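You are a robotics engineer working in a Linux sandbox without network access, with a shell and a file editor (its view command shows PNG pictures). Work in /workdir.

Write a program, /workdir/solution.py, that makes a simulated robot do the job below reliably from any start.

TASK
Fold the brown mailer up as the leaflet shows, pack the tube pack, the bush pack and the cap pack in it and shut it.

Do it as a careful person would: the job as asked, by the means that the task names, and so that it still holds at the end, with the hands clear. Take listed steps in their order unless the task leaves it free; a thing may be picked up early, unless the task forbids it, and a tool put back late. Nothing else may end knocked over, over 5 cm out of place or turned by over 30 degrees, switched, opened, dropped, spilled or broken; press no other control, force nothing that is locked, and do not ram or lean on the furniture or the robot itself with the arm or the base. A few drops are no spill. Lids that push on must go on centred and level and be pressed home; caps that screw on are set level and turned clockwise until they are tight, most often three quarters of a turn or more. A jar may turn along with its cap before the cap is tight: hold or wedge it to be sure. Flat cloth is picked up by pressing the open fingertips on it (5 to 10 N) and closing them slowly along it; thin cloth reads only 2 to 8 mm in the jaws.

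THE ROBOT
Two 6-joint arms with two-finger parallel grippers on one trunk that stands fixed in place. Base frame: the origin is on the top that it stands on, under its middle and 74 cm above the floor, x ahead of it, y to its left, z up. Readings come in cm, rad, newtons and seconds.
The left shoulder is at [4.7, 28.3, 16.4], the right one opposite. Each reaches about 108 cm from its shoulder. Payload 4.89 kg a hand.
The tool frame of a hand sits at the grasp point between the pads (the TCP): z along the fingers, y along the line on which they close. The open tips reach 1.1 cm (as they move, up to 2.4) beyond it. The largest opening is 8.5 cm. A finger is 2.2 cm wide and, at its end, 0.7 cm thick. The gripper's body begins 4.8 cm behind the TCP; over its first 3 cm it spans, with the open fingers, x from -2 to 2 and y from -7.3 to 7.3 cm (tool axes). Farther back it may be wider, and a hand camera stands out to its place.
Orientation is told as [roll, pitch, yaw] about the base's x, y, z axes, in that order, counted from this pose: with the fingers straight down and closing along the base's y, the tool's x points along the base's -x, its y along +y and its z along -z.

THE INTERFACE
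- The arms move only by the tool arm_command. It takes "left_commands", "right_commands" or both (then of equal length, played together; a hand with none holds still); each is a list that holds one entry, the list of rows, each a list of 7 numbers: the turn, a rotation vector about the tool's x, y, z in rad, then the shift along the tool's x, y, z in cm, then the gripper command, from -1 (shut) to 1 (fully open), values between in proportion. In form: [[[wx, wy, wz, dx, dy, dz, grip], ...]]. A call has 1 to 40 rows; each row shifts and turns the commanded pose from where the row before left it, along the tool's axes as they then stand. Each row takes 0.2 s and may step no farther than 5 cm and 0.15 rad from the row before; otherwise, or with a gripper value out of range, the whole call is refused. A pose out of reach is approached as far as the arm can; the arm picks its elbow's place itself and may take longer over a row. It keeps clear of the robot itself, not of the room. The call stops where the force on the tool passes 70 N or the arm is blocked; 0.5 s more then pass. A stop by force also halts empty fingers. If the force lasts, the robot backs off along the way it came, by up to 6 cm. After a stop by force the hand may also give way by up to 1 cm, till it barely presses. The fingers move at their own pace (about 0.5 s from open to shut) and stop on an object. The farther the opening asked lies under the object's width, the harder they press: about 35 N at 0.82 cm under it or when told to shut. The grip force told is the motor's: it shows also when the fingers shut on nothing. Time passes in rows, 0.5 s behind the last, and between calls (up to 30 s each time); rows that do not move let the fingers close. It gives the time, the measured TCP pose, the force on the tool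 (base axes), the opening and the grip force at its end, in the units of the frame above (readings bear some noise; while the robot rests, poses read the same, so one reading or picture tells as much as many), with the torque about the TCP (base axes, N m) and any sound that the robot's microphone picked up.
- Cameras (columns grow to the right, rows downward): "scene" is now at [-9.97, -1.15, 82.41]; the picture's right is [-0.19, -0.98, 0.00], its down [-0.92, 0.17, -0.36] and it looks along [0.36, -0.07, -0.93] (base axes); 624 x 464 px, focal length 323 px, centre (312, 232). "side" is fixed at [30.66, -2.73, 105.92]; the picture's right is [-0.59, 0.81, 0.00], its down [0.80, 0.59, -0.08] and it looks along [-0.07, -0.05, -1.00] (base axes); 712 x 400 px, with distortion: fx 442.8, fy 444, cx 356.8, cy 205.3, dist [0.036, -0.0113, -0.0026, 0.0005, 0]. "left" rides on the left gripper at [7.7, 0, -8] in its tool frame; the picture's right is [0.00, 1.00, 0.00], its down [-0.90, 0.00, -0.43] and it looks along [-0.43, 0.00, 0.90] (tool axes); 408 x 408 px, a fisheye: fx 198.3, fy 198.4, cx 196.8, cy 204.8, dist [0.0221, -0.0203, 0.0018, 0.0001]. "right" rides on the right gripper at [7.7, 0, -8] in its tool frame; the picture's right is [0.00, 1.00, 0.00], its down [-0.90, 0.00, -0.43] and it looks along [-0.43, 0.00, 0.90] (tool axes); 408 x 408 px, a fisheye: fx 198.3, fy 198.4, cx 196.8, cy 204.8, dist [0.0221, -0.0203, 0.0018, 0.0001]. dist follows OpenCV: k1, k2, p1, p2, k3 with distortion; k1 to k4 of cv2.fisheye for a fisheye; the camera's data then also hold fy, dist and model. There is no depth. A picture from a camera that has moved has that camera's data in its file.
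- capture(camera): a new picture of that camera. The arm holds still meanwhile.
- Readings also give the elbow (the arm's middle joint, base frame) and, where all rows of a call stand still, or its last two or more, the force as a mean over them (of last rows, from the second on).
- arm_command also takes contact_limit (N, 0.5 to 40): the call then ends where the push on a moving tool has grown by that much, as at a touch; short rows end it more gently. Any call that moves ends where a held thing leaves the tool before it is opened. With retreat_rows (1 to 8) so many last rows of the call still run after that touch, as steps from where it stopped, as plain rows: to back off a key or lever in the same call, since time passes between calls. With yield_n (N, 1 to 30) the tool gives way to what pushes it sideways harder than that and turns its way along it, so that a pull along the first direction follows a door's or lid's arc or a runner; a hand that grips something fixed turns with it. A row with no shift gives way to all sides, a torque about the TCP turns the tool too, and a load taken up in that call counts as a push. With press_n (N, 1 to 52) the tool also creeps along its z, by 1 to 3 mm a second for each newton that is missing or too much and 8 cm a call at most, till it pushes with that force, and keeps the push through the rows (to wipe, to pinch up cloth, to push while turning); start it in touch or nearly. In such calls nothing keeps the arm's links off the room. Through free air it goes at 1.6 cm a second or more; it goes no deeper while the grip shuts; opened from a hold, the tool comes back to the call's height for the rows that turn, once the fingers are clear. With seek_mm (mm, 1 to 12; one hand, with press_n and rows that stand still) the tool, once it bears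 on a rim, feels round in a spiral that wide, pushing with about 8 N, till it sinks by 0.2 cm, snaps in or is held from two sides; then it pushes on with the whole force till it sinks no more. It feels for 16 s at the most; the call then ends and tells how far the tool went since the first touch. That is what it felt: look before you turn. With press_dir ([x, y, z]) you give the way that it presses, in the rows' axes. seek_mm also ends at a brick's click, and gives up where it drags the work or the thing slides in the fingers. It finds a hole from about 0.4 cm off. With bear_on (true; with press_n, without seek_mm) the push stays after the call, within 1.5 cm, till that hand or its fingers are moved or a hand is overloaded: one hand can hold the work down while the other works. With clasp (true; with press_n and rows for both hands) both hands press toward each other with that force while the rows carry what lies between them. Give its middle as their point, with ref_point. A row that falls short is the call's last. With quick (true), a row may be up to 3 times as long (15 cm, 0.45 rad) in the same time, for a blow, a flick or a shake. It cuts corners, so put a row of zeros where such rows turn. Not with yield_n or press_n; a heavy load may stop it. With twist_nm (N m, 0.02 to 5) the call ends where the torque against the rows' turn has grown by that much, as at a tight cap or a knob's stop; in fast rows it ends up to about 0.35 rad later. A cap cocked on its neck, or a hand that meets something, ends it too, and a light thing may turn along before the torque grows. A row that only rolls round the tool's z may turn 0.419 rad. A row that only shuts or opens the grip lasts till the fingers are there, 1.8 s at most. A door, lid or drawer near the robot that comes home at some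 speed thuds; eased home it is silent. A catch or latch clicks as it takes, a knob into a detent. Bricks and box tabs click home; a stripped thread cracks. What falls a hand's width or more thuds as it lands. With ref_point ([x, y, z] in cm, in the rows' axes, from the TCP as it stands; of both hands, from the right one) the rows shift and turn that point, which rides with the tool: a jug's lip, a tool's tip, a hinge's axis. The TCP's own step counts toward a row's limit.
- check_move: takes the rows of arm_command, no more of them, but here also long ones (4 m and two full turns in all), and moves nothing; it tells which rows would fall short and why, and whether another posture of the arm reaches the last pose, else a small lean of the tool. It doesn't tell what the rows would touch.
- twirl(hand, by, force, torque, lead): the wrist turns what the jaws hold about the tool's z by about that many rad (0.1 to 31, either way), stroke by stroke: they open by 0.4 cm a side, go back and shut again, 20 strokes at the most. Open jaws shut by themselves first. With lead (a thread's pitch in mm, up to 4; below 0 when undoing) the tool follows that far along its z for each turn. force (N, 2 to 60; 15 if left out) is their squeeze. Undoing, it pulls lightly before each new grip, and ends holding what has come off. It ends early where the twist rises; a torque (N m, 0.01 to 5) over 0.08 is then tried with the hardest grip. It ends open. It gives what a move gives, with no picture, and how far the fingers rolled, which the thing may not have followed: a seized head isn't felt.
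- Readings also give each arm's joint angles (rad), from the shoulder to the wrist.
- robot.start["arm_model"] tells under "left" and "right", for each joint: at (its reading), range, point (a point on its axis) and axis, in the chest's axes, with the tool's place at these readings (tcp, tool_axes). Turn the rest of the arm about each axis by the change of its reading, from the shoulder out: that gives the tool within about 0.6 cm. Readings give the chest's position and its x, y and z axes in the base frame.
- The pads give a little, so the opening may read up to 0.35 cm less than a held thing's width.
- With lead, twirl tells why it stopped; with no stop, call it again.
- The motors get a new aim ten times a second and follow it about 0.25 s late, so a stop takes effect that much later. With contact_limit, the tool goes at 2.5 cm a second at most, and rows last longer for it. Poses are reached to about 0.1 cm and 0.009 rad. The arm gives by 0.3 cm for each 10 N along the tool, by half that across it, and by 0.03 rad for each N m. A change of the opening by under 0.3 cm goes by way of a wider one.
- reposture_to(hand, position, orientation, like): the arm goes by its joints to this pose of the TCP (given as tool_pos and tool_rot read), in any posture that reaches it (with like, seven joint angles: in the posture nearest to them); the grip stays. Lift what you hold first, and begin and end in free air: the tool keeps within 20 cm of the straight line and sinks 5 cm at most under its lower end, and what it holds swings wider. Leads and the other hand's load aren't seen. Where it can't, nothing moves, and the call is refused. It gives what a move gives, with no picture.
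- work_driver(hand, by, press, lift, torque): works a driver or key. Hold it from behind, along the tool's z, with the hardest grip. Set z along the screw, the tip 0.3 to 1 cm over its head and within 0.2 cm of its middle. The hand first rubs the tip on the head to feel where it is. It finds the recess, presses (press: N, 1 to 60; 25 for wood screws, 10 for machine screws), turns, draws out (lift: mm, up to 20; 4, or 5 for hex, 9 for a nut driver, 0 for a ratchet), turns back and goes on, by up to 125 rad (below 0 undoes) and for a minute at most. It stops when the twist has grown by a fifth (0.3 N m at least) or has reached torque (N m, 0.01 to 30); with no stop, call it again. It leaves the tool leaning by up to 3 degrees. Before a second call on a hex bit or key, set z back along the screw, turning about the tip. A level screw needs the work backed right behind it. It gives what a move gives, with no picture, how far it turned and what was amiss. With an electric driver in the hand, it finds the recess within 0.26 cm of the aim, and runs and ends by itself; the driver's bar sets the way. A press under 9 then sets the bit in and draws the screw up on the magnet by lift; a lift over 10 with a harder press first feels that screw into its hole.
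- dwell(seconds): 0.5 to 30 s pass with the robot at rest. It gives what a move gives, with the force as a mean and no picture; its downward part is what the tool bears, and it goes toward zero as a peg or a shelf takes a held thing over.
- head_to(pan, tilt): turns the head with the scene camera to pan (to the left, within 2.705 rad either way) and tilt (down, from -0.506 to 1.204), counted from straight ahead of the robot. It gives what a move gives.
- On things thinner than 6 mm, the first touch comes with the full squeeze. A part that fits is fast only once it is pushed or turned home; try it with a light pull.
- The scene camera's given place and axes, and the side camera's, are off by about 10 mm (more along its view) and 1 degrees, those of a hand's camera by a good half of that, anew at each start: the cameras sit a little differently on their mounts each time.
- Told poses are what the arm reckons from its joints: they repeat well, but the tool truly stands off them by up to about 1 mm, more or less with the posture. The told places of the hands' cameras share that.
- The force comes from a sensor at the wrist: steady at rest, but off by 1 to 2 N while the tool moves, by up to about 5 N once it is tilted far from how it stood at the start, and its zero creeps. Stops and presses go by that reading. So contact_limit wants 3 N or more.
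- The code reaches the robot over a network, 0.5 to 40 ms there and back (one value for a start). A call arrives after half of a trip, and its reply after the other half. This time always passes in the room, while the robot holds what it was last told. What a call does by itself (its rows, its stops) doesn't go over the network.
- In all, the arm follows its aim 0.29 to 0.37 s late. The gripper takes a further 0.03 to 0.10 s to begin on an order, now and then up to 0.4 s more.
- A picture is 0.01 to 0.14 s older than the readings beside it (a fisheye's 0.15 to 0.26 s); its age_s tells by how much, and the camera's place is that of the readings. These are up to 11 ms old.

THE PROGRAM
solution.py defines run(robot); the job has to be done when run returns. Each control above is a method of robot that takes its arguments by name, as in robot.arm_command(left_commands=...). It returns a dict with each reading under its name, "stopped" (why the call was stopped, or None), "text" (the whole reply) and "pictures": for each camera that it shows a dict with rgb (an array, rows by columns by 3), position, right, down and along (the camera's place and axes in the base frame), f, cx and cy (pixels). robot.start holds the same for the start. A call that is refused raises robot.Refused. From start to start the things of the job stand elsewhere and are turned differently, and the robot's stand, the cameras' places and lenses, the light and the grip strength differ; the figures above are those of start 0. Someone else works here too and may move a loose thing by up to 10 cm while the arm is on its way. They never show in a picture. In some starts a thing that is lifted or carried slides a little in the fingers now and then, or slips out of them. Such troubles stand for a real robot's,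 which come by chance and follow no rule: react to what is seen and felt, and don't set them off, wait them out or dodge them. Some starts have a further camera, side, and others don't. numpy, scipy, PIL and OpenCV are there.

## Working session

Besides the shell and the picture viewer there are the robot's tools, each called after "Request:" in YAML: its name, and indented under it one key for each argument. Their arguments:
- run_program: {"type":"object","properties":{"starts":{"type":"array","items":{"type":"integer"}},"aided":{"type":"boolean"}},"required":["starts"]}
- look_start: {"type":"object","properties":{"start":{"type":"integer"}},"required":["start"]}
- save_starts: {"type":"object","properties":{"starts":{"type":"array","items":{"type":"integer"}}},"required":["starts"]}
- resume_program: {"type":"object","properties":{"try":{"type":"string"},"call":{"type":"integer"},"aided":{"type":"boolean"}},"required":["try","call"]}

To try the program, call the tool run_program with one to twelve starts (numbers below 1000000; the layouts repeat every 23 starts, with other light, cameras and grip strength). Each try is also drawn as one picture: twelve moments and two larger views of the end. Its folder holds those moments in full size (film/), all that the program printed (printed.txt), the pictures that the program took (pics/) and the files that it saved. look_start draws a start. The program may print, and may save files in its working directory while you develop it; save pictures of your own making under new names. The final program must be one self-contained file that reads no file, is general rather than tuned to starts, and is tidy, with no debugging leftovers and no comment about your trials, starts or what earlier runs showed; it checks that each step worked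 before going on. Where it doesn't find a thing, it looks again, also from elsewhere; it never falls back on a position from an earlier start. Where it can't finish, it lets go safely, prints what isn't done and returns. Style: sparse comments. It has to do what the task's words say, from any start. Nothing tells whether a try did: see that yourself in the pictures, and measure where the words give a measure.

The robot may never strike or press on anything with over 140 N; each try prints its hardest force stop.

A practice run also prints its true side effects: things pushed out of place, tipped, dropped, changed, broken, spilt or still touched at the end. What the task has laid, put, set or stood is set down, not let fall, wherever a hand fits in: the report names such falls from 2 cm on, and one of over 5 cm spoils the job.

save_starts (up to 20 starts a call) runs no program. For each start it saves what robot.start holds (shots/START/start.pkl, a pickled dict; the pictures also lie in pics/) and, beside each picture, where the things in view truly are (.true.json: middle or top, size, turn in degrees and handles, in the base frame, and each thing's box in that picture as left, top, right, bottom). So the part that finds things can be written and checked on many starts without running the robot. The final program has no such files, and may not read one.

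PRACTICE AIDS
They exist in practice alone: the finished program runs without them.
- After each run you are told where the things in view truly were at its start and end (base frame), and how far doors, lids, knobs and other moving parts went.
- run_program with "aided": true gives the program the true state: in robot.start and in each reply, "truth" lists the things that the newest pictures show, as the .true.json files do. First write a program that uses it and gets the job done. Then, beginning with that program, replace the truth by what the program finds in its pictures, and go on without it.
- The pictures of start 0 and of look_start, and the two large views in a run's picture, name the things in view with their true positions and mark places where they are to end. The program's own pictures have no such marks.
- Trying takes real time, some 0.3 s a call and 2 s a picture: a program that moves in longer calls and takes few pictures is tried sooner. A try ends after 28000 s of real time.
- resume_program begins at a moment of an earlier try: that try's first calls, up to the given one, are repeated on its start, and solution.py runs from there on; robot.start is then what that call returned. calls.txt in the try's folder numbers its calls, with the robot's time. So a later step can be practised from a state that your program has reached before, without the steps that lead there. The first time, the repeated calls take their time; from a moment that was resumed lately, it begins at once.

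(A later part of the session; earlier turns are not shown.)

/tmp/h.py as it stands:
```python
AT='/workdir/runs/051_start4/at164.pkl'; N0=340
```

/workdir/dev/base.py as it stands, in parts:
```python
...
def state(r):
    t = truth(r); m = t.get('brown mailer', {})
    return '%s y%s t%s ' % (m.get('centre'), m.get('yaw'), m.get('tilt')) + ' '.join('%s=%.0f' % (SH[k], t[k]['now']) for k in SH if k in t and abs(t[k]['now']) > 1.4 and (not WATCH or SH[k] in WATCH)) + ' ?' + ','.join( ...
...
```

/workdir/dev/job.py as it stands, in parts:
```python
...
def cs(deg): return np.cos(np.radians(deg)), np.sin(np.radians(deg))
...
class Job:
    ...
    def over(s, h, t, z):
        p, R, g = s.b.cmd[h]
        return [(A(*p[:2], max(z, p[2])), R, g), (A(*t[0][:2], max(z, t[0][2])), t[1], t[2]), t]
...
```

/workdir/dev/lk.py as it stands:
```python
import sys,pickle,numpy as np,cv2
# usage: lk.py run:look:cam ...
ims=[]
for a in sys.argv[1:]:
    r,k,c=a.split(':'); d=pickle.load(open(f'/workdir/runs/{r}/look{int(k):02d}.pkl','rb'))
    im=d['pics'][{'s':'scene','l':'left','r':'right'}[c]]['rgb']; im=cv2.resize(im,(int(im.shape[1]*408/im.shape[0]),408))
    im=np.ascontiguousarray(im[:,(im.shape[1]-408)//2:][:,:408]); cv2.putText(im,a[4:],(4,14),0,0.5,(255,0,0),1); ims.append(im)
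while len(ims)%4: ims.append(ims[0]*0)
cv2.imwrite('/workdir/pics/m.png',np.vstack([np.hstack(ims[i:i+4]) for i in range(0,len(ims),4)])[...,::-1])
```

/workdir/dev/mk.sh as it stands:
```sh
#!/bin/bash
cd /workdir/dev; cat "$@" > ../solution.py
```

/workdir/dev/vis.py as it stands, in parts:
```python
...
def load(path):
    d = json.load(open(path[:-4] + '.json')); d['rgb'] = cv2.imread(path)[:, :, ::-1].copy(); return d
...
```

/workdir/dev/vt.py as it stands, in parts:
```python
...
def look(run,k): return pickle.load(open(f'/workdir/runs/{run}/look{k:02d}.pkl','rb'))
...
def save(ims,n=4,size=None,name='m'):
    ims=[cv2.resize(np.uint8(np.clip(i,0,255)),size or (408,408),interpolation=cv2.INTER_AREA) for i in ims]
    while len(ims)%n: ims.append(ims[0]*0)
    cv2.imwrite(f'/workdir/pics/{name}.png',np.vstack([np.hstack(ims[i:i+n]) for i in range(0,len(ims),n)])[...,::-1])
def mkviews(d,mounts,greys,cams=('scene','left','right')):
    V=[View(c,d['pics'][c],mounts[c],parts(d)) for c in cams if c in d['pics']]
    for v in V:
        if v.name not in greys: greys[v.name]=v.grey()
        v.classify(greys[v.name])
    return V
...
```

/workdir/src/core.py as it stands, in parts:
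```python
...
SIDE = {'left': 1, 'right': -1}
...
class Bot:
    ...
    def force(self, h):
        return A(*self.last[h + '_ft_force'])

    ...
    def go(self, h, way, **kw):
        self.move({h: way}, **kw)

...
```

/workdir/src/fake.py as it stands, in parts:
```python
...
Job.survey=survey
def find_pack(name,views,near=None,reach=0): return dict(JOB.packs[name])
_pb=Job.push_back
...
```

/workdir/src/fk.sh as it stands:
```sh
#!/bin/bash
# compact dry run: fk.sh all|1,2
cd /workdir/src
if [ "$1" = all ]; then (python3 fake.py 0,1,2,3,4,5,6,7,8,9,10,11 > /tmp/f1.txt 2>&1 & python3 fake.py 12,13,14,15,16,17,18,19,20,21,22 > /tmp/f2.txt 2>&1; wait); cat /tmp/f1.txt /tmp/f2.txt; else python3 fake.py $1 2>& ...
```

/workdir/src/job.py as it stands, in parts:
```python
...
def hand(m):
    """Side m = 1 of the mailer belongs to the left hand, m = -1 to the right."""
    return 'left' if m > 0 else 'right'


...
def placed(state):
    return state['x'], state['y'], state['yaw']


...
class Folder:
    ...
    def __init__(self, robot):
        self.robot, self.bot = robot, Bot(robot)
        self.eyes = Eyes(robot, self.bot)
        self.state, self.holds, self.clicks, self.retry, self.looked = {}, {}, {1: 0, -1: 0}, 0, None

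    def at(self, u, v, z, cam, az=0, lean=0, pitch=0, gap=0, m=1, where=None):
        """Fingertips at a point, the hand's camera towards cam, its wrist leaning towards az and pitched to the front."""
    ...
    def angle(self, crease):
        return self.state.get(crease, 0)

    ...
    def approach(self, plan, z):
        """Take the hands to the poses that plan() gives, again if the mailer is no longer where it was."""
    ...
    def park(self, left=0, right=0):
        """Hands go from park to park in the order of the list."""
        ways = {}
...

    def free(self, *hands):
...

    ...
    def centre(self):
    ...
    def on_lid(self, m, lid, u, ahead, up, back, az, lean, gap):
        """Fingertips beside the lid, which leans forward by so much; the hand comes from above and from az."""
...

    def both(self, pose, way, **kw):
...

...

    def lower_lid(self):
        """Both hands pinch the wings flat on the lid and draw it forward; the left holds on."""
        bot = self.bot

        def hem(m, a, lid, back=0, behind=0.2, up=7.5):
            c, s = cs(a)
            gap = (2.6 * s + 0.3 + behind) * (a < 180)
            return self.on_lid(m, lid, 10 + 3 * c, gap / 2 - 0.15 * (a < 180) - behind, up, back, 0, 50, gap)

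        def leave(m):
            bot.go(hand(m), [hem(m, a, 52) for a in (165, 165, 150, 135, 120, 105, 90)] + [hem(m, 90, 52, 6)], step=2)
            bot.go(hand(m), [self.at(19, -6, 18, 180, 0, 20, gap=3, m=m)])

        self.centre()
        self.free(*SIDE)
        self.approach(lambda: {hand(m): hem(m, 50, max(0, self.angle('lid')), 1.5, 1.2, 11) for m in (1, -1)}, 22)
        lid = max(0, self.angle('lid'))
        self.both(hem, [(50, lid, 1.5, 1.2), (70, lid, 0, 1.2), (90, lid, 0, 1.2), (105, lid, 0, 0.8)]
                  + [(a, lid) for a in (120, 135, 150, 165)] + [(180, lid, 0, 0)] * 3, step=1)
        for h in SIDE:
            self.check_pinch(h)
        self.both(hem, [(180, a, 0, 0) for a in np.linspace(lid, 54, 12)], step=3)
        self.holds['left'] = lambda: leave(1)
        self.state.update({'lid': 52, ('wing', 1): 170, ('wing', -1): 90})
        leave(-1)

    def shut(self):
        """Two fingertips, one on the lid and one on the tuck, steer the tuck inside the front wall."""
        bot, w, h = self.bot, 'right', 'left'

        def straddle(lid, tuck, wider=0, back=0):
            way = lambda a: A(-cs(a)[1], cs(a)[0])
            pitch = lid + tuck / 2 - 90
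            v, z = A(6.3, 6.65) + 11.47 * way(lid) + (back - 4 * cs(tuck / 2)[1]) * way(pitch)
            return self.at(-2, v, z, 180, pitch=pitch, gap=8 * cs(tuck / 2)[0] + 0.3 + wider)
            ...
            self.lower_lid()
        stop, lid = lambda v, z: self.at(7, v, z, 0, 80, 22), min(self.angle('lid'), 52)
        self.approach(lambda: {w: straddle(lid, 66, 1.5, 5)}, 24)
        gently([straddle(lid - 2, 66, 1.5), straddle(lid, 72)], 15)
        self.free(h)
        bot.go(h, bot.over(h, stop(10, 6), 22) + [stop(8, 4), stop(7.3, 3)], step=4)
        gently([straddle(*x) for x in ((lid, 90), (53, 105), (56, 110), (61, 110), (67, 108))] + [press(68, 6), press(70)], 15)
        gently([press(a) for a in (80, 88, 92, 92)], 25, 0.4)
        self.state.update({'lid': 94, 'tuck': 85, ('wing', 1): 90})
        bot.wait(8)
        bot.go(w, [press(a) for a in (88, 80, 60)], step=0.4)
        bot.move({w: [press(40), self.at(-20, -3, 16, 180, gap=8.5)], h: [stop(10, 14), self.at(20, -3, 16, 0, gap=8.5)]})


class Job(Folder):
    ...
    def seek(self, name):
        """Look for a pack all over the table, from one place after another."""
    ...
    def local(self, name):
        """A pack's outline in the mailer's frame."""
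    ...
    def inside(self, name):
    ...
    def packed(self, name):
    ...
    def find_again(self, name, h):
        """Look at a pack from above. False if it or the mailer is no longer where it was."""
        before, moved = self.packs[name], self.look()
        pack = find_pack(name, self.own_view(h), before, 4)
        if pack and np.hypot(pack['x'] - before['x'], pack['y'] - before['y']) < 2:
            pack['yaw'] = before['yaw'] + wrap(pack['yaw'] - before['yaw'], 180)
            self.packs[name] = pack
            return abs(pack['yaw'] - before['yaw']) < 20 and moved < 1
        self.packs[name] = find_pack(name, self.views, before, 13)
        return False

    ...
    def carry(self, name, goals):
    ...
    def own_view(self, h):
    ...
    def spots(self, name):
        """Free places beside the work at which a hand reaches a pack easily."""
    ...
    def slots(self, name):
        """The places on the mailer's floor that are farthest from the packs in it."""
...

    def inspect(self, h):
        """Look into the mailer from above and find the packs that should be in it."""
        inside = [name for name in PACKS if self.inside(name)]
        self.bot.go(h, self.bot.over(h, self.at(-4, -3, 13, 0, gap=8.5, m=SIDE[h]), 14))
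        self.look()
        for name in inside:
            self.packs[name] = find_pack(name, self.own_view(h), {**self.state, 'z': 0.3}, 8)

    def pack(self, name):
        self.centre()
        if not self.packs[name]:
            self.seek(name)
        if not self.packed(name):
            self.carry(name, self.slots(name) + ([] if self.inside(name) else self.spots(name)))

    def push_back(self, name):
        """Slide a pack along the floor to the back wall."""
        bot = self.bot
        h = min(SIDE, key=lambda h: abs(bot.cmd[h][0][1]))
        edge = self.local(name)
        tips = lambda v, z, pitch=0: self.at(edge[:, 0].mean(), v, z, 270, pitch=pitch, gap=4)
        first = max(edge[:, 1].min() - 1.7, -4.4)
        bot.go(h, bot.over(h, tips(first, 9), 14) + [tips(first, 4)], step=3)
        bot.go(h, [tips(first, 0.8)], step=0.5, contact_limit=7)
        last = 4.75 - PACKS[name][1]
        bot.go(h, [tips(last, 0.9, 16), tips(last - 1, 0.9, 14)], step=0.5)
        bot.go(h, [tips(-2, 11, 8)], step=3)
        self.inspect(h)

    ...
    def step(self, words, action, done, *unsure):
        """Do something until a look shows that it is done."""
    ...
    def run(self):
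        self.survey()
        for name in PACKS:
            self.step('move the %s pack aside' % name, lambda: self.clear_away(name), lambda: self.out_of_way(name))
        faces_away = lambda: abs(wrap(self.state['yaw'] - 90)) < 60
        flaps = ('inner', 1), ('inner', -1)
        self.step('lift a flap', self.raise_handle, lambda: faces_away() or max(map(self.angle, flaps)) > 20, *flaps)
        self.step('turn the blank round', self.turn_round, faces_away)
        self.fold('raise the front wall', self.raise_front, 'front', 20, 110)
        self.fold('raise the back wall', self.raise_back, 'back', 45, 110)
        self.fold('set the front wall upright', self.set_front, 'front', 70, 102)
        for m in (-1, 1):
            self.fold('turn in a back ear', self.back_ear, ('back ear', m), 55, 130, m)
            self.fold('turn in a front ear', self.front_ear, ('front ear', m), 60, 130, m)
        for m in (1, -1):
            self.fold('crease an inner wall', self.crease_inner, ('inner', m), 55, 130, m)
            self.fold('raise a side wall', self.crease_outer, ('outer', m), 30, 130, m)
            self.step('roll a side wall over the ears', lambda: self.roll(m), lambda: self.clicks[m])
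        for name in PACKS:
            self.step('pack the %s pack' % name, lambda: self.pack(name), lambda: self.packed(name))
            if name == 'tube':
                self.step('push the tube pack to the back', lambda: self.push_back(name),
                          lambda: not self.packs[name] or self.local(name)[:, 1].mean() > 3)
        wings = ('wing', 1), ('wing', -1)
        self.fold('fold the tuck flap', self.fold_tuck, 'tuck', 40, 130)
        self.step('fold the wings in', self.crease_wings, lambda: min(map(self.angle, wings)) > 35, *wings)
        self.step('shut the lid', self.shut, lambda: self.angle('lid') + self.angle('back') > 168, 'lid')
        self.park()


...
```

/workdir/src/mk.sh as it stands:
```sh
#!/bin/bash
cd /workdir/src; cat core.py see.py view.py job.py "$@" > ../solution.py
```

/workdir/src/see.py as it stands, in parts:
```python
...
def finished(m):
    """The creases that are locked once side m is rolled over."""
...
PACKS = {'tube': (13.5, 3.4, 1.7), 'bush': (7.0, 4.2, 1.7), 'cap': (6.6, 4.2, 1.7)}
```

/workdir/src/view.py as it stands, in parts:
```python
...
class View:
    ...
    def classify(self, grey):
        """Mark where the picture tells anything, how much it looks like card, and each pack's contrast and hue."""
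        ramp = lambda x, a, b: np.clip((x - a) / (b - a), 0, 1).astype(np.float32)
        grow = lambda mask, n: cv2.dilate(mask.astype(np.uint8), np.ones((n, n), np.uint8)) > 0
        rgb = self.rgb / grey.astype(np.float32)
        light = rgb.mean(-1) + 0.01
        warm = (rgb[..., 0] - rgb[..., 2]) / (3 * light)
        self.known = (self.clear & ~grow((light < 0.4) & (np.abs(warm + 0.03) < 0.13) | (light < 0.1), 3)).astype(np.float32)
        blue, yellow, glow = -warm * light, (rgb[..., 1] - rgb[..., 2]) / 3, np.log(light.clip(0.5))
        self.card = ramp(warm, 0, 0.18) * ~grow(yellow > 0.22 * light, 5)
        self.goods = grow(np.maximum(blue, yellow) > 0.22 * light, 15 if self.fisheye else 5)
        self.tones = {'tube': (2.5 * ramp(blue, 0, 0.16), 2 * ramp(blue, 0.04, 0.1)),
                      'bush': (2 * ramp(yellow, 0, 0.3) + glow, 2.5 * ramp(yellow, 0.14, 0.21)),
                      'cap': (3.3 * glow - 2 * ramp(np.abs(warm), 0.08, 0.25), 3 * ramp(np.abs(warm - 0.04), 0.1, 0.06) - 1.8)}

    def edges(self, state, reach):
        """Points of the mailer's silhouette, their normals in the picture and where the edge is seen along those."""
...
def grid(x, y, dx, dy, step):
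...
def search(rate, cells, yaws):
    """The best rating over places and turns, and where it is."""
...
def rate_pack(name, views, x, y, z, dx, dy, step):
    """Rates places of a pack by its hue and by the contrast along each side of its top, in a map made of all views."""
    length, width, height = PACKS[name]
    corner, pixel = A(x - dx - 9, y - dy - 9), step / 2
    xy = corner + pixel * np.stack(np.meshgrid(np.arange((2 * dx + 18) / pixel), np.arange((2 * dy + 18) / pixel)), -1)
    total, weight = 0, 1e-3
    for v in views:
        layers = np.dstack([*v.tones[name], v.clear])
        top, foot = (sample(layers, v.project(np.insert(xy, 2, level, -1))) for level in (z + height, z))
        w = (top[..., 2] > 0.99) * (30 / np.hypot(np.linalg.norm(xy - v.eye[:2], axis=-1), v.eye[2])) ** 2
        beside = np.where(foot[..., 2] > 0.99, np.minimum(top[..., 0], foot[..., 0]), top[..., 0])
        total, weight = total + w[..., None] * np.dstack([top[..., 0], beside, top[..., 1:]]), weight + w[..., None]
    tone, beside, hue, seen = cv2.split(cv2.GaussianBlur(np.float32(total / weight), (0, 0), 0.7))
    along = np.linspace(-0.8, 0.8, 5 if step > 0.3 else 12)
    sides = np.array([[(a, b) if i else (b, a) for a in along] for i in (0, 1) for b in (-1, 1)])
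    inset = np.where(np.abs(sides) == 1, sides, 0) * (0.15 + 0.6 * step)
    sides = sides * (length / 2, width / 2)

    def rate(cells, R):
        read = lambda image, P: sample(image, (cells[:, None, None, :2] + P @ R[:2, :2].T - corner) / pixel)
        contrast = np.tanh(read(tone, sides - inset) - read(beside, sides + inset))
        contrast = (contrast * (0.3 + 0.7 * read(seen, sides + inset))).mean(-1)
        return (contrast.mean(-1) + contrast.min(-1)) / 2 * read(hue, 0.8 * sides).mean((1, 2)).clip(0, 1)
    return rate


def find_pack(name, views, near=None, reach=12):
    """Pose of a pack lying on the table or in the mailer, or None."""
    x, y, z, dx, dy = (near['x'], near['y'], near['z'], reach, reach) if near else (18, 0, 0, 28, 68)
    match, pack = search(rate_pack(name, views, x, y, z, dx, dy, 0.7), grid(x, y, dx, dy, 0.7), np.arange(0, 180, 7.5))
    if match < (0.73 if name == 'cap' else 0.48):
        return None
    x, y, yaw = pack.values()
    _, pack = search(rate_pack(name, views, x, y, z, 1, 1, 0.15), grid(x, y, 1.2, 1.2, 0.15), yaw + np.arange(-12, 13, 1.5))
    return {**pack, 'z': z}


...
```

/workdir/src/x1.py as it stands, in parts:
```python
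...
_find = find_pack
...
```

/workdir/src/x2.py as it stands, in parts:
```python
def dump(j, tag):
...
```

```bash
cd /workdir/src; cat x5.py; cat > res.sh <<'E'
#!/bin/bash
# res.sh RUN NNN [extras]: build for resuming
cd /workdir/src; echo "AT='/workdir/runs/$1/at$2.pkl'; N0=$((10#$2))" > /tmp/h.py; ./mk.sh dev.py x1.py x5.py /tmp/h.py "${@:3}"
E
chmod +x res.sh; ./res.sh 053_start239 392; tail -3 ../solution.py
```

```text
def restore(robot, path):
    global JOB
    d = pickle.load(open(path, 'rb')); robot.things = truth(robot.start); robot.seen = {}; JOB = j = Job(robot)
    j.state, j.packs, j.clicks, j.ground, j.bot.cmd = d['state'], d['packs'], d['clicks'], d['ground'], d['cmd']
    j.eyes.mounts, j.eyes.greys = d['mounts'], d['greys']; j.survey = lambda: None
    for h in d['holds']: j.holds[h] = (lambda h=h: j.withdraw(h))
    j.out_of_way = lambda name: True; robot.n = N0
    return j
def main(robot):
    j = restore(robot, AT)
    try: j.run(); log('DONE t=%.0f' % j.bot.last['clock'])
    except Stuck: log('FAILED', j.todo); j.back_off()
    try: j.run(); log('DONE t=%.0f' % j.bot.last['clock'])
    except Stuck: log('FAILED', j.todo); j.back_off()
AT='/workdir/runs/053_start239/at392.pkl'; N0=392
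```

```bash
cd /workdir; cat > /tmp/t.py <<'E'
exec(open('/workdir/dev/vt.py').read())
ims=[]
for run,k in (('053_start239',40),('053_start239',41),('053_start239',43),('053_start239',45)):
    d=look(run,k); V=mkviews(d,d['mounts'],d['greys']); s=d['expect']
    h=min(SIDE,key=lambda h:abs(d['poses'][h][0][1])); v=[v for v in V if v.name==h]
    m,p=search(rate_pack('tube',v,s['x'],s['y'],0.3,8,8,0.7),grid(s['x'],s['y'],8,8,0.7),np.arange(0,180,7.5))
    print(k,h,round(m,2),p,d['things'].get('tube pack',{}).get('centre'),placed(s) if 0 else (s['x'],s['y']))
    ims.append(v[0].rgb)
save(ims)
E
python3 /tmp/t.py
```

```text
40 left 0.54 {'x': np.float64(29.733808658243575), 'y': np.float64(-0.360769457154201), 'yaw': np.float64(90.0)} [29.6, 0.0, 1.2] (np.float64(29.333808658243573), np.float64(-0.06076945715420294))
41 left 0.13 {'x': np.float64(25.561834793202053), 'y': np.float64(-0.34095883456831577), 'yaw': np.float64(90.0)} [25.3, 0.0, 1.2] (np.float64(29.361834793202053), np.float64(-0.0409588345683177))
43 right 0.27 {'x': np.float64(25.409693178512867), 'y': np.float64(0.4895501642676827), 'yaw': np.float64(82.5)} [25.4, 0.3, 1.2] (np.float64(29.209693178512868), np.float64(0.08955016426768056))
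45 right 0.21 {'x': np.float64(25.70613918938014), 'y': np.float64(0.6356864459438464), 'yaw': np.float64(90.0)} [25.6, 0.1, 1.2] (np.float64(29.506139189380136), np.float64(0.23568644594384422))
```

View /workdir/pics/m.png

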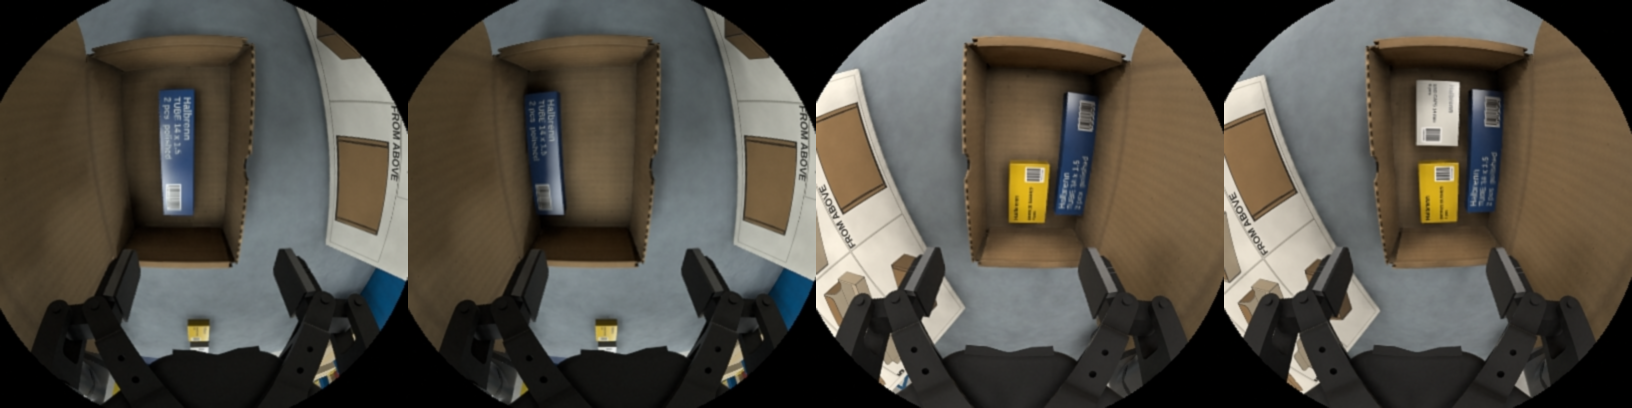

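```bash
cd /workdir; cat > dev/p3.py <<'E'
exec(open('/workdir/dev/vt.py').read())
import os
C='/tmp/inbox.pkl'
if not os.path.exists(C):
    L=[]
    for f in sorted(glob.glob('/workdir/runs/05[0-9]_*/look*.pkl')):
        d=pickle.load(open(f,'rb'))
        if not d['clicks'][-1] or d['expect'].get('tuck',0)>20: continue
        h=min(SIDE,key=lambda h:abs(d['poses'][h][0][1])); p=d['poses'][h][0]
        if np.hypot(p[0]-d['expect']['x']-3,abs(p[1]-d['expect']['y'])-4)<1.5 and 13<p[2]<15.5:
            d['pics']={h:d['pics'][h]}; L.append((f[14:-4],h,d))
    pickle.dump(L,open(C,'wb'))
L=pickle.load(open(C,'rb')); R={n:([],[]) for n in PACKS}
for f,h,d in L:
    V=mkviews(d,d['mounts'],d['greys']); s=d['known']
    for n in PACKS:
        t=d['things'].get(n+' pack'); inn=t and np.hypot(t['centre'][0]-s['x'],t['centre'][1]-s['y'])<8
        m,p=search(rate_pack(n,V,s['x'],s['y'],0.3,4.9,7,0.7),grid(s['x'],s['y'],4.9,7,0.7),np.arange(0,180,7.5))
        e=np.hypot(p['x']-t['centre'][0],p['y']-t['centre'][1]) if inn else 0
        R[n][not inn].append((round(float(m),2),round(float(e),1),f[9:12]+f[-3:]))
print(len(L))
for n in PACKS: print(n,'in',len(R[n][0]),sorted(R[n][0])[:7],'maxerr',max(r[1] for r in R[n][0]),'absent',sorted(R[n][1])[-3:])
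E
python3 dev/p3.py
```

```text
42
tube in 42 [(0.12, 0.3, '239k41'), (0.2, 0.9, '239k45'), (0.24, 0.8, '239k43'), (0.39, 0.2, '236k32'), (0.56, 0.2, '236k31'), (0.57, 0.4, '239k40'), (0.6, 0.2, '237k34')] maxerr 0.9 absent []
bush in 17 [(0.69, 0.2, '237k34'), (0.74, 0.2, '246k37'), (0.75, 0.6, '230k33'), (0.76, 0.7, '4/lk13'), (0.77, 0.4, '235k37'), (0.78, 0.3, '246k39'), (0.78, 0.3, '4/lk11')] maxerr 0.7 absent [(0.0, 0.0, '246k35'), (-0.0, 0.0, '4/lk08'), (-0.0, 0.0, '4/lk09')]
cap in 8 [(0.91, 0.2, '239k45'), (0.98, 0.2, '233k33'), (0.99, 0.4, '4/lk13'), (1.0, 0.2, '231k33'), (1.0, 0.2, '246k39'), (1.0, 0.3, '235k39'), (1.0, 0.4, '237k36')] maxerr 0.5 absent [(-0.0, 0.0, '4/lk08'), (-0.0, 0.0, '4/lk09'), (-0.0, 0.0, '4/lk11')]
```

```bash
cd /workdir; python3 - <<'E'
s=open('src/view.py').read()
def rep(a,b,n=1):
    global s
    assert s.count(a)==n,(s.count(a),a); s=s.replace(a,b)
rep('''3 * ramp(np.abs(warm - 0.04), 0.1, 0.06) - 1.8)}
''','''3 * ramp(np.abs(warm - 0.04), 0.1, 0.06) - 1.8)}
        self.shaded = {**self.tones, 'tube': (2.5 * ramp(-warm, -0.03, 0.17), 2 * ramp(-warm, 0.03, 0.1))}
''')
rep("np.dstack([*v.tones[name], v.clear])","np.dstack([*(v.shaded if z else v.tones)[name], v.clear])")
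open('src/view.py','w').write(s)
E
python3 dev/p3.py
```

```text
42
tube in 42 [(0.57, 0.8, '239k41'), (0.67, 0.4, '239k40'), (0.68, 0.2, '239k43'), (0.7, 0.2, '239k45'), (0.79, 0.4, '4/lk11'), (0.81, 0.3, '4/lk13'), (0.81, 0.5, '240k27')] maxerr 0.8 absent []
bush in 17 [(0.69, 0.2, '237k34'), (0.74, 0.2, '246k37'), (0.75, 0.6, '230k33'), (0.76, 0.7, '4/lk13'), (0.77, 0.4, '235k37'), (0.78, 0.3, '246k39'), (0.78, 0.3, '4/lk11')] maxerr 0.7 absent [(0.0, 0.0, '246k35'), (-0.0, 0.0, '4/lk08'), (-0.0, 0.0, '4/lk09')]
cap in 8 [(0.91, 0.2, '239k45'), (0.98, 0.2, '233k33'), (0.99, 0.4, '4/lk13'), (1.0, 0.2, '231k33'), (1.0, 0.2, '246k39'), (1.0, 0.3, '235k39'), (1.0, 0.4, '237k36')] maxerr 0.5 absent [(-0.0, 0.0, '4/lk08'), (-0.0, 0.0, '4/lk09'), (-0.0, 0.0, '4/lk11')]
```

```bash
cd /workdir/src; python3 - <<'E'
def rep(a,b,n=1):
    global s
    assert s.count(a)==n,(s.count(a),a); s=s.replace(a,b)
def between(a,b,new):
    global s
    i=s.index(a); j=s.index(b,i); s=s[:i]+new+s[j:]
s=open('view.py').read()
rep('''def find_pack(name, views, near=None, reach=12):''','''def find_pack(name, views, near=None, dx=28, dy=68):''')
rep('''    x, y, z, dx, dy = (near['x'], near['y'], near['z'], reach, reach) if near else (18, 0, 0, 28, 68)
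''','''    x, y, z = (near['x'], near['y'], near['z']) if near else (18, 0, 0)
''')
rep("if match < (0.73 if name == 'cap' else 0.48):","if match < (0.35 if z else 0.73 if name == 'cap' else 0.48):")
open('view.py','w').write(s)
s=open('job.py').read()
rep("before, 4)","before, 4, 4)")
rep("self.packs[name] = find_pack(name, self.views, before, 13)","self.packs[name] = None if before['z'] else find_pack(name, self.views, before, 13, 13)")
between("    def inspect(self, h):","    def push_back(",'''    def inspect(self, h):
        """Look into the mailer from above for the packs that are not known to lie outside."""
        names = [name for name in PACKS if self.inside(name) or not self.packs[name]]
        self.bot.go(h, self.bot.over(h, self.at(-4, -3, 13, 0, gap=8.5, m=SIDE[h]), 14))
        self.look()
        for name in names:
            self.packs[name] = find_pack(name, self.own_view(h), {**self.state, 'z': 0.3}, 4.9, 7.7)

    def pack(self, name):
        self.centre()
        if not self.packs[name]:
            self.free(*SIDE)
            self.park()
            self.inspect('left')
        if not self.packs[name]:
            self.seek(name)
        if not self.packed(name):
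            self.carry(name, self.slots(name) + ([] if self.inside(name) else self.spots(name)))

    def leaves_room(self, name):
        return self.inside('bush') or not self.inside(name) or self.local(name)[:, 1].mean() > 3

''')
between("        for name in PACKS:\n            self.step('pack","        wings = ",'''        for name in (*PACKS, *PACKS):
            self.step('pack the %s pack' % name, lambda: self.pack(name), lambda: self.packed(name))
            self.step('push the tube pack to the back', lambda: self.push_back('tube'), lambda: self.leaves_room('tube'))
''')
open('job.py','w').write(s)
s=open('x1.py').read()
s=s.replace("def find_pack(name, views, near=None, reach=12):\n    s = _find(name, views, near, reach)","def find_pack(name, views, *a):\n    s = _find(name, views, *a)")
open('x1.py','w').write(s)
s=open('fake.py').read()
s=s.replace("def find_pack(name,views,near=None,reach=0)","def find_pack(name,views,*a)")
open('fake.py','w').write(s)
s=open('x5.py').read()
s=s.replace("    j.out_of_way","    for m in (1, -1):\n        if j.clicks[m]: j.state.update(finished(m))\n    j.out_of_way")
open('x5.py','w').write(s)
E
./mk.sh dev.py x1.py; ./fk.sh 0; ./res.sh 053_start239 392
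```

```text
 | 0: t=543 | 
```

Request:
resume_program:
  try: "053_start239"
  call: 392
  aided: true

```text
start 239: the program ran to its end; ended at 793 s after 89 calls; force stops 0; side effects: none; picture: runs/054_start239/film.png
truly, at the start (base frame, cm): brown mailer middle [20.9, 6.8, 0.2], turned -125.0 degrees; tube pack middle [25.8, 37.5, 0.9], turned -92.0 degrees; brown mailer inside top [21.2, 6.5, 0.3], turned -125.0 degrees; bush pack middle [9.9, -20.8, 0.9], turned -33.0 degrees; cap pack middle [17.2, -33.4, 0.9], turned 121.0 degrees; leaflet middle [55.8, 9.5, 13.3], turned -75.0 degrees; supply carton middle [63.5, -41.0, 5.0], turned -94.0 degrees; brown mailer left inner wall middle [32.9, 23.7, 0.2], turned to 0.0 degrees (shut 90.0, open 0.0); brown mailer left wall top middle [30.8, 20.8, 0.2], turned to 0.0 degrees (shut 90.0, open 0.0); brown mailer left back ear middle [35.6, 11.9, 0.2], turned to 0.0 degrees (shut 90.0, open 0.0); brown mailer left outer wall middle [28.8, 17.9, 0.2], turned to -0.0 degrees (shut 90.0, open 0.0); brown mailer left lid wing middle [42.5, 5.7, 0.2], turned to 0.0 degrees (shut 90.0, open 0.0); brown mailer tuck flap middle [42.8, -8.7, 0.2], turned to -0.0 degrees (shut 90.0, open 0.0); brown mailer left front ear middle [20.8, 22.3, 0.2], turned to -0.0 degrees (shut 90.0, open 0.0); brown mailer back wall middle [28.4, 1.5, 0.2], turned to -0.0 degrees (shut 90.0, open 0.0); brown mailer lid middle [35.7, -3.7, 0.2], turned to -0.0 degrees (shut 90.0, open 0.0)
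truly, at the end (base frame, cm): brown mailer middle [30.3, 1.5, 0.2], turned 89.0 degrees; tube pack middle [26.3, 1.6, 1.2], turned -91.0 degrees; brown mailer inside top [29.9, 1.5, 0.3], turned 89.0 degrees; bush pack middle [32.0, 5.3, 1.2], turned -87.0 degrees; cap pack middle [31.8, -2.7, 1.2], turned 89.0 degrees; brown mailer right wall top middle [30.5, 11.5, 6.7], turned to 86.1 degrees (shut 90.0, open 0.0); brown mailer right front ear middle [34.1, 11.5, 3.5], turned to 89.5 degrees (shut 90.0, open 0.0); brown mailer left wall top middle [30.0, -8.5, 6.7], turned to 88.9 degrees (shut 90.0, open 0.0); brown mailer right lid wing middle [30.7, 9.9, 5.0], turned to 110.3 degrees (shut 90.0, open 0.0); brown mailer right outer wall middle [30.5, 11.9, 3.4], turned to 89.6 degrees (shut 90.0, open 0.0); brown mailer right inner wall middle [30.5, 11.2, 3.5], turned to 93.2 degrees (shut 90.0, open 0.0); brown mailer right back ear middle [27.3, 11.6, 3.2], turned to 89.5 degrees (shut 90.0, open 0.0); brown mailer left front ear middle [33.6, -8.6, 3.5], turned to 89.5 degrees (shut 90.0, open 0.0); leaflet middle [55.9, 9.5, 13.3], turned -75.0 degrees; brown mailer left lid wing middle [30.3, -7.3, 4.9], turned to 99.0 degrees (shut 90.0, open 0.0); brown mailer left outer wall middle [30.0, -8.8, 3.4], turned to 89.6 degrees (shut 90.0, open 0.0)
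truly, parts that move: brown mailer left inner wall turns from 90 (shut) to 0 (open) degrees: 0 at the start, 0 to 142.7 on the way, 90.5 at the end; brown mailer left wall top turns from 90 (shut) to 0 (open) degrees: 0 at the start, -4.8 to 91.3 on the way, 88.9 at the end; brown mailer left back ear turns from 90 (shut) to 0 (open) degrees: 0 at the start, -0.2 to 129 on the way, 89.5 at the end; brown mailer left outer wall turns from 90 (shut) to 0 (open) degrees: -0 at the start, -4 to 90.5 on the way, 89.6 at the end; brown mailer left lid wing turns from 90 (shut) to 0 (open) degrees: 0 at the start, 0 to 172 on the way, 99 at the end; brown mailer tuck flap turns from 90 (shut) to 0 (open) degrees: -0 at the start, -0 to 107.5 on the way, 94.4 at the end; brown mailer left front ear turns from 90 (shut) to 0 (open) degrees: -0 at the start, -19.9 to 147.3 on the way, 89.5 at the end; brown mailer back wall turns from 90 (shut) to 0 (open) degrees: -0 at the start, -0.1 to 136.9 on the way, 91.2 at the end
```

```bash
cd /workdir; cut -c1-150 runs/054_start239/log.txt | grep -v MARGIN | head -90
```

```text
== pack the tube pack try 0 #392 t=633
#393 park+6 l r @29.6,0.1,89 FE+=90 O+=90 T+=88 I+=91 FE-=90 O-=90 T-=89 I-=90   
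#394 inspect+3 l e-0.2,-0.0,-0.2 FR=84 BA=84 BE-=90   
#398 look 0 q0.83 err 0.20,-0.15,-0.5   
   find tube 0 25.8,-0.2,87 err 0.25,-0.30,-2.0 z1.2
   find bush 0 30.8,4.1,90 err 0.20,-0.25,0.0 z1.2
   find cap 0 30.6,-4.6,86 err 0.15,-0.35,-1.5 z1.2
== fold the tuck flap try 0 #398 t=642
#399 park+6 l e0.2,0.1,-0.2 r   
#400 square_up+4 l BE+=90   
#404 look 1 q0.82 err 0.16,-0.00,-0.6   
#405 square_up+5 l   
#406 hold_wall+1 l op0.96   
#407 square_up+10 l op0.96 @28.4,0.1,90   
#411 look 2 q0.86 err 0.14,-0.12,-0.4   
#412 fold_tuck+8 r   
#414 fold_tuck+9 r F2,2,7 LI=4 TU=107   
#416 fold_tuck+11 r TU=59   
#420 look 3 q0.89 err 0.11,-0.12,0.4  ?TU=60 
== fold the wings in try 0 #420 t=673
#421 withdraw+3 l   
#422 crease_wings+9 l r   
#426 look 4 q0.83 err 0.00,-0.04,0.2   
#427 crease_wings+10 l r op0.28 @29.1,0.0,89 LI=6 W+=93 W-=96   
#428 crease_wings+11 l r LI=1 W+=46 W-=48   
#432 look 5 q0.83 err -0.01,0.00,-0.2  ?W+=47 ?W-=49 
== shut the lid try 0 #432 t=693
#433 lower_lid+15 l r   
#437 look 6 q0.84 err 0.00,-0.07,0.1   
#438 lower_lid+17 l e0.1,0.4,-0.1 F3,18,2 op0.84 r e-0.0,-0.3,-0.1 F0,-17,1 op0.40 @29.7,1.6,89 LI=4 W+=172 W-=172   
#439 lower_lid+21 l e0.1,0.4,-0.1 F2,12,1 op0.84 r e0.0,-0.3,0.0 F-1,-11,7 op0.40 @29.4,1.5,89 LI=54   
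#440 leave+1 r @29.2,1.2,89 W-=99   
#441 leave+2 r BA=89   
#442 shut+22 r   
#446 look 7 q0.90 err 0.07,0.03,0.0 W- 90/99  
#447 shut+22 r   
#451 look 8 q0.90 err 0.05,0.05,0.1 W- 90/99  
#452 gently+1 r TU=72   
#453 leave+1 l @28.9,1.7,87 W+=103   
#454 leave+2 l   
#455 shut+25 l   
#456 gently+1 r F-3,1,4 LI=68 TU=98   
#457 gently+1 r e-0.2,-0.0,0.7 F-10,-3,21 op7.96 LI=81 TU=95   
#459 shut+30 r @30.2,1.5,89   
#460 shut+31 r l   
#464 look 9 q0.86 err 0.12,-0.01,-0.0 W+ 90/104 ?LI=69 
== shut the lid try 1 #464 t=755
#465 shut+22 r   
#469 look 10 q0.83 err 0.11,0.04,-0.3 TU 86/96 W+ 90/104  
#470 gently+1 r   
#471 shut+25 l   
#472 gently+1 r   
#473 gently+1 r e-0.2,-0.0,0.7 F-6,-2,19 op7.88   
#475 shut+30 r W+=110   
#476 shut+31 r l   
#480 look 11 q0.88 err 0.08,0.02,0.1 W+ 90/110 ?LI=98 
#481 park+6 l r   
DONE t=792
real 256
```

```bash
cd /workdir; python3 dev/lk.py 054_start239:9:s 054_start239:9:l 054_start239:9:r 054_start239:11:l; python3 - <<'E'
import pickle
for k in (8,9,10,11):
    d=pickle.load(open(f'/workdir/runs/054_start239/look{k:02d}.pkl','rb')); print(k,{str(a):round(b,1) for a,b in d['seen'].items() if a in ('lid','back','tuck','front') or 'wing' in a})
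E
```

```text
8 {'front': 84.2, 'back': 89.0, 'lid': 53.7, 'tuck': 58.8, "('wing', 1)": 172.0, "('wing', -1)": 99.2}
9 {"('wing', 1)": 104.4, "('wing', -1)": 99.0}
10 {'front': 84.1, 'back': 91.2, 'lid': 81.0, 'tuck': 95.5, "('wing', 1)": 104.4, "('wing', -1)": 99.0}
11 {"('wing', 1)": 110.3, "('wing', -1)": 99.0}
```

View /workdir/pics/m.png

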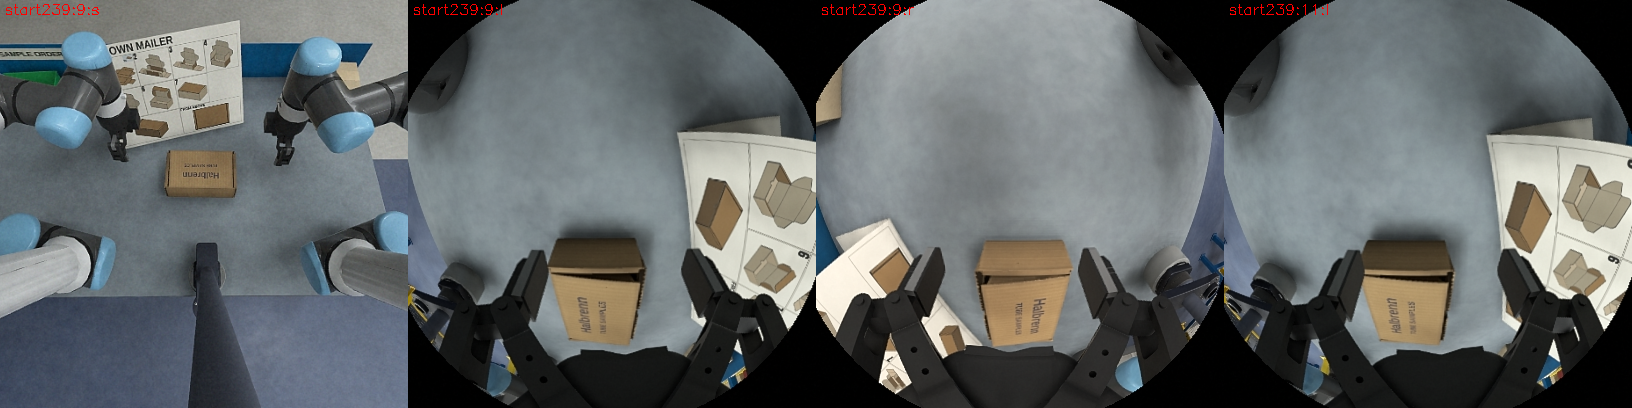

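```bash
cd /workdir; for s in 230 231 233 235 237 246; do awk '/== fold the wings/{p=1} p' runs/053_start$s/log.txt | grep -E "gently|look|shut\+3[01]" | tail -6 | cut -c1-90 | tr '\n' '|' | tr -s ' '; echo; done
```

```text
#390 gently+1 r TU=69 |#394 gently+1 r F-3,1,4 op7.63 @29.6,-0.1,88 LI=70 TU=95 |#395 gently+1 r F0,-1,4 LI=93 TU=86 T+=85 T-=88 |#397 shut+30 r |#398 shut+31 r l |#402 look 45 q0.90 err -0.02,-0.28,0.1 ?LI=90 ?W+=90 ?W-=90 |
#331 gently+1 r TU=71 |#335 gently+1 r F-2,1,4 @29.5,-0.1,86 LI=72 TU=94 |#336 gently+1 r F0,-1,4 LI=94 TU=85 T+=85 T-=88 |#338 shut+30 r |#339 shut+31 r l |#343 look 38 q0.90 err -0.14,-0.10,0.1 ?LI=97 ?W+=90 ?W-=90 |
#334 gently+1 r TU=72 |#338 gently+1 r F-3,1,6 op7.65 @29.9,-0.1,86 LI=71 TU=94 |#339 gently+1 r F-1,-1,5 op7.62 LI=94 TU=85 I+=95 |#341 shut+30 r |#342 shut+31 r l I-=92 |#346 look 38 q0.91 err -0.18,-0.10,-0.0 ?LI=89 ?W+=90 ?W-=90 |
#391 gently+1 r F-1,-0,3 TU=74 |#395 gently+1 r e-0.1,0.1,0.2 F-3,-1,6 @30.1,0.2,89 BA=88 LI=68 TU=96 |#396 gently+1 r e0.1,0.1,0.3 F0,-2,5 LI=91 TU=87 T+=84 I+=96 |#398 shut+30 r |#399 shut+31 r l I-=92 |#403 look 45 q0.91 err 0.01,0.16,-0.2 ?LI=97 ?W+=90 ?W-=90 |
#358 gently+1 r TU=72 |#362 gently+1 r F-3,-1,5 LI=69 TU=95 |#363 gently+1 r F0,-1,4 LI=93 TU=86 T+=87 T-=89 |#365 shut+30 r |#366 shut+31 r l |#370 look 41 q0.90 err -0.07,0.07,-0.5 ?LI=97 ?W+=90 ?W-=90 |
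#421 gently+1 r TU=67 |#423 gently+1 r e-0.1,0.0,0.2 F-2,1,4 op7.68 @30.2,-0.1,85 LI=68 TU=96 |#424 gently+1 r F0,0,4 LI=92 TU=87 T-=88 |#426 shut+30 r |#427 shut+31 r l |#431 look 47 q0.90 err 0.06,0.03,0.0 FE- 80/90 ?LI=97 ?W+=90 ?W-=90 |
```

```bash
cd /workdir/src; python3 - <<'E'
def rep(a,b,n=1):
    global s
    assert s.count(a)==n,(s.count(a),a); s=s.replace(a,b)
def between(a,b,new):
    global s
    i=s.index(a); j=s.index(b,i); s=s[:i]+new+s[j:]
s=open('job.py').read()
between("    def lower_lid(self):","    def shut(",'''    def lower_lid(self):
        """With one finger behind the lid and one on a wing, both hands lead the wings in between the walls; the left stays."""
        bot = self.bot

        def hug(m, a, lid, behind=0, back=0, up=7.5):
            c, s = cs(a)
            gap = 2.6 * s + 0.3 + behind
            return self.on_lid(m, lid, 10 + 3 * c, gap / 2 - 0.15 - behind, up, back, 0, 50, gap)

        def leave(m):
            bot.go(hand(m), [hug(m, a, 52) for a in (120, 110, 100, 90)] + [hug(m, 90, 52, 0, 6)], step=2)
            bot.go(hand(m), [self.at(19, -6, 18, 180, 0, 20, gap=3, m=m)])

        self.centre()
        self.free(*SIDE)
        self.approach(lambda: {hand(m): hug(m, 50, max(0, self.angle('lid')), 1.2, 1.5, 11) for m in (1, -1)}, 22)
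        lid = max(0, self.angle('lid'))
        self.both(hug, [(50, lid, 1.2, 1.5), (70, lid, 1.2), (90, lid, 1.2), (105, lid, 0.8), (115, lid), (125, lid), (125, lid)], step=1)
        self.both(hug, [(125, a) for a in np.linspace(lid, 54, 12)], step=3)
        self.holds['left'] = lambda: leave(1)
        self.state.update({'lid': 52, ('wing', 1): 110, ('wing', -1): 90})
        leave(-1)

''')
rep('''        self.state.update({'lid': 94, 'tuck': 85, ('wing', 1): 90})
''','''        self.state.update({'lid': 94, 'tuck': 85, ('wing', 1): 90})
        self.home = bot.force(w)[2] < 11
''')
rep("lambda: self.angle('lid') + self.angle('back') > 168, 'lid')","lambda: self.home and self.angle('lid') > 80, 'lid')")
rep("        self.state, self.holds, self.clicks, self.retry, self.looked = {}, {}, {1: 0, -1: 0}, 0, None\n","        self.state, self.holds, self.clicks = {}, {}, {1: 0, -1: 0}\n        self.retry, self.looked, self.home = 0, None, False\n")
open('job.py','w').write(s)
E
./mk.sh dev.py x1.py; ./fk.sh 0; ls ../runs/054_start239/at*; ./res.sh 054_start239 432; sed -n '38,44p' ../runs/054_start239/calls.txt; wc -l ../runs/054_start239/calls.txt
```

```text
 | 0: t=541 | 
../runs/054_start239/at392.pkl
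../runs/054_start239/at398.pkl
../runs/054_start239/at420.pkl
../runs/054_start239/at432.pkl
../runs/054_start239/at464.pkl
38 48.8 s check_move
39 52.2 s arm_command
40 53.2 s dwell
41 53.2 s capture
42 53.4 s capture
43 53.4 s capture
44 55.1 s arm_command
481 ../runs/054_start239/calls.txt
```

Request:
resume_program:
  try: "054_start239"
  call: 432
  aided: true

```text
start 239: the program ran to its end; ended at 867 s after 110 calls; force stops 0; side effects: none; picture: runs/055_start239/film.png
truly, at the start (base frame, cm): brown mailer middle [20.9, 6.8, 0.2], turned -125.0 degrees; tube pack middle [25.8, 37.5, 0.9], turned -92.0 degrees; brown mailer inside top [21.2, 6.5, 0.3], turned -125.0 degrees; bush pack middle [9.9, -20.8, 0.9], turned -33.0 degrees; cap pack middle [17.2, -33.4, 0.9], turned 121.0 degrees; leaflet middle [55.8, 9.5, 13.3], turned -75.0 degrees; supply carton middle [63.5, -41.0, 5.0], turned -94.0 degrees; brown mailer left inner wall middle [32.9, 23.7, 0.2], turned to 0.0 degrees (shut 90.0, open 0.0); brown mailer left wall top middle [30.8, 20.8, 0.2], turned to 0.0 degrees (shut 90.0, open 0.0); brown mailer left back ear middle [35.6, 11.9, 0.2], turned to 0.0 degrees (shut 90.0, open 0.0); brown mailer left outer wall middle [28.8, 17.9, 0.2], turned to -0.0 degrees (shut 90.0, open 0.0); brown mailer left lid wing middle [42.5, 5.7, 0.2], turned to 0.0 degrees (shut 90.0, open 0.0); brown mailer tuck flap middle [42.8, -8.7, 0.2], turned to -0.0 degrees (shut 90.0, open 0.0); brown mailer left front ear middle [20.8, 22.3, 0.2], turned to -0.0 degrees (shut 90.0, open 0.0); brown mailer back wall middle [28.4, 1.5, 0.2], turned to -0.0 degrees (shut 90.0, open 0.0); brown mailer lid middle [35.7, -3.7, 0.2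], turned to -0.0 degrees (shut 90.0, open 0.0)
truly, at the end (base frame, cm): brown mailer middle [27.5, -1.7, 0.2], turned 90.0 degrees; bush pack middle [29.0, 3.1, 1.2], turned -88.0 degrees; cap pack middle [28.8, -6.2, 1.2], turned 87.0 degrees; brown mailer left wall top middle [27.5, -11.7, 6.7], turned to 88.5 degrees (shut 90.0, open 0.0); brown mailer right wall top middle [27.4, 8.3, 6.7], turned to 89.7 degrees (shut 90.0, open 0.0); brown mailer left outer wall middle [27.5, -12.0, 3.4], turned to 89.6 degrees (shut 90.0, open 0.0); brown mailer left lid wing middle [27.5, -10.9, 4.2], turned to 89.0 degrees (shut 90.0, open 0.0); brown mailer left inner wall middle [27.5, -11.3, 3.5], turned to 90.9 degrees (shut 90.0, open 0.0); leaflet middle [55.9, 9.5, 13.3], turned -75.0 degrees; brown mailer right outer wall middle [27.4, 8.7, 3.4], turned to 89.6 degrees (shut 90.0, open 0.0); brown mailer right lid wing middle [27.4, 7.6, 4.2], turned to 89.0 degrees (shut 90.0, open 0.0); brown mailer right inner wall middle [27.4, 8.0, 3.5], turned to 89.6 degrees (shut 90.0, open 0.0); supply carton middle [63.5, -41.0, 5.0], turned -94.0 degrees; brown mailer lid middle [27.5, -1.7, 6.6], turned to 89.6 degrees (shut 90.0, open 0.0); brown mailer tuck flap middle [33.1, -1.7, 3.6], turned to 89.6 degrees (shut 90.0, open 0.0); brown mailer front wall middle [33.7, -1.7, 3.4], turned to 84.3 degrees (shut 90.0, open 0.0)
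truly, parts that move: brown mailer left inner wall turns from 90 (shut) to 0 (open) degrees: 0 at the start, 0 to 90.9 on the way, 90.9 at the end; brown mailer left wall top turns from 90 (shut) to 0 (open) degrees: 0 at the start, 0 to 89.2 on the way, 88.5 at the end; brown mailer left back ear turns from 90 (shut) to 0 (open) degrees: 0 at the start, 0 to 89.5 on the way, 89.5 at the end; brown mailer left outer wall turns from 90 (shut) to 0 (open) degrees: -0 at the start, -0 to 89.6 on the way, 89.6 at the end; brown mailer left lid wing turns from 90 (shut) to 0 (open) degrees: 0 at the start, 0 to 146.7 on the way, 89 at the end; brown mailer tuck flap turns from 90 (shut) to 0 (open) degrees: -0 at the start, -0 to 107.5 on the way, 89.6 at the end; brown mailer left front ear turns from 90 (shut) to 0 (open) degrees: -0 at the start, -0 to 89.5 on the way, 89.5 at the end; brown mailer back wall turns from 90 (shut) to 0 (open) degrees: -0 at the start, -0 to 91.2 on the way, 91.2 at the end
```

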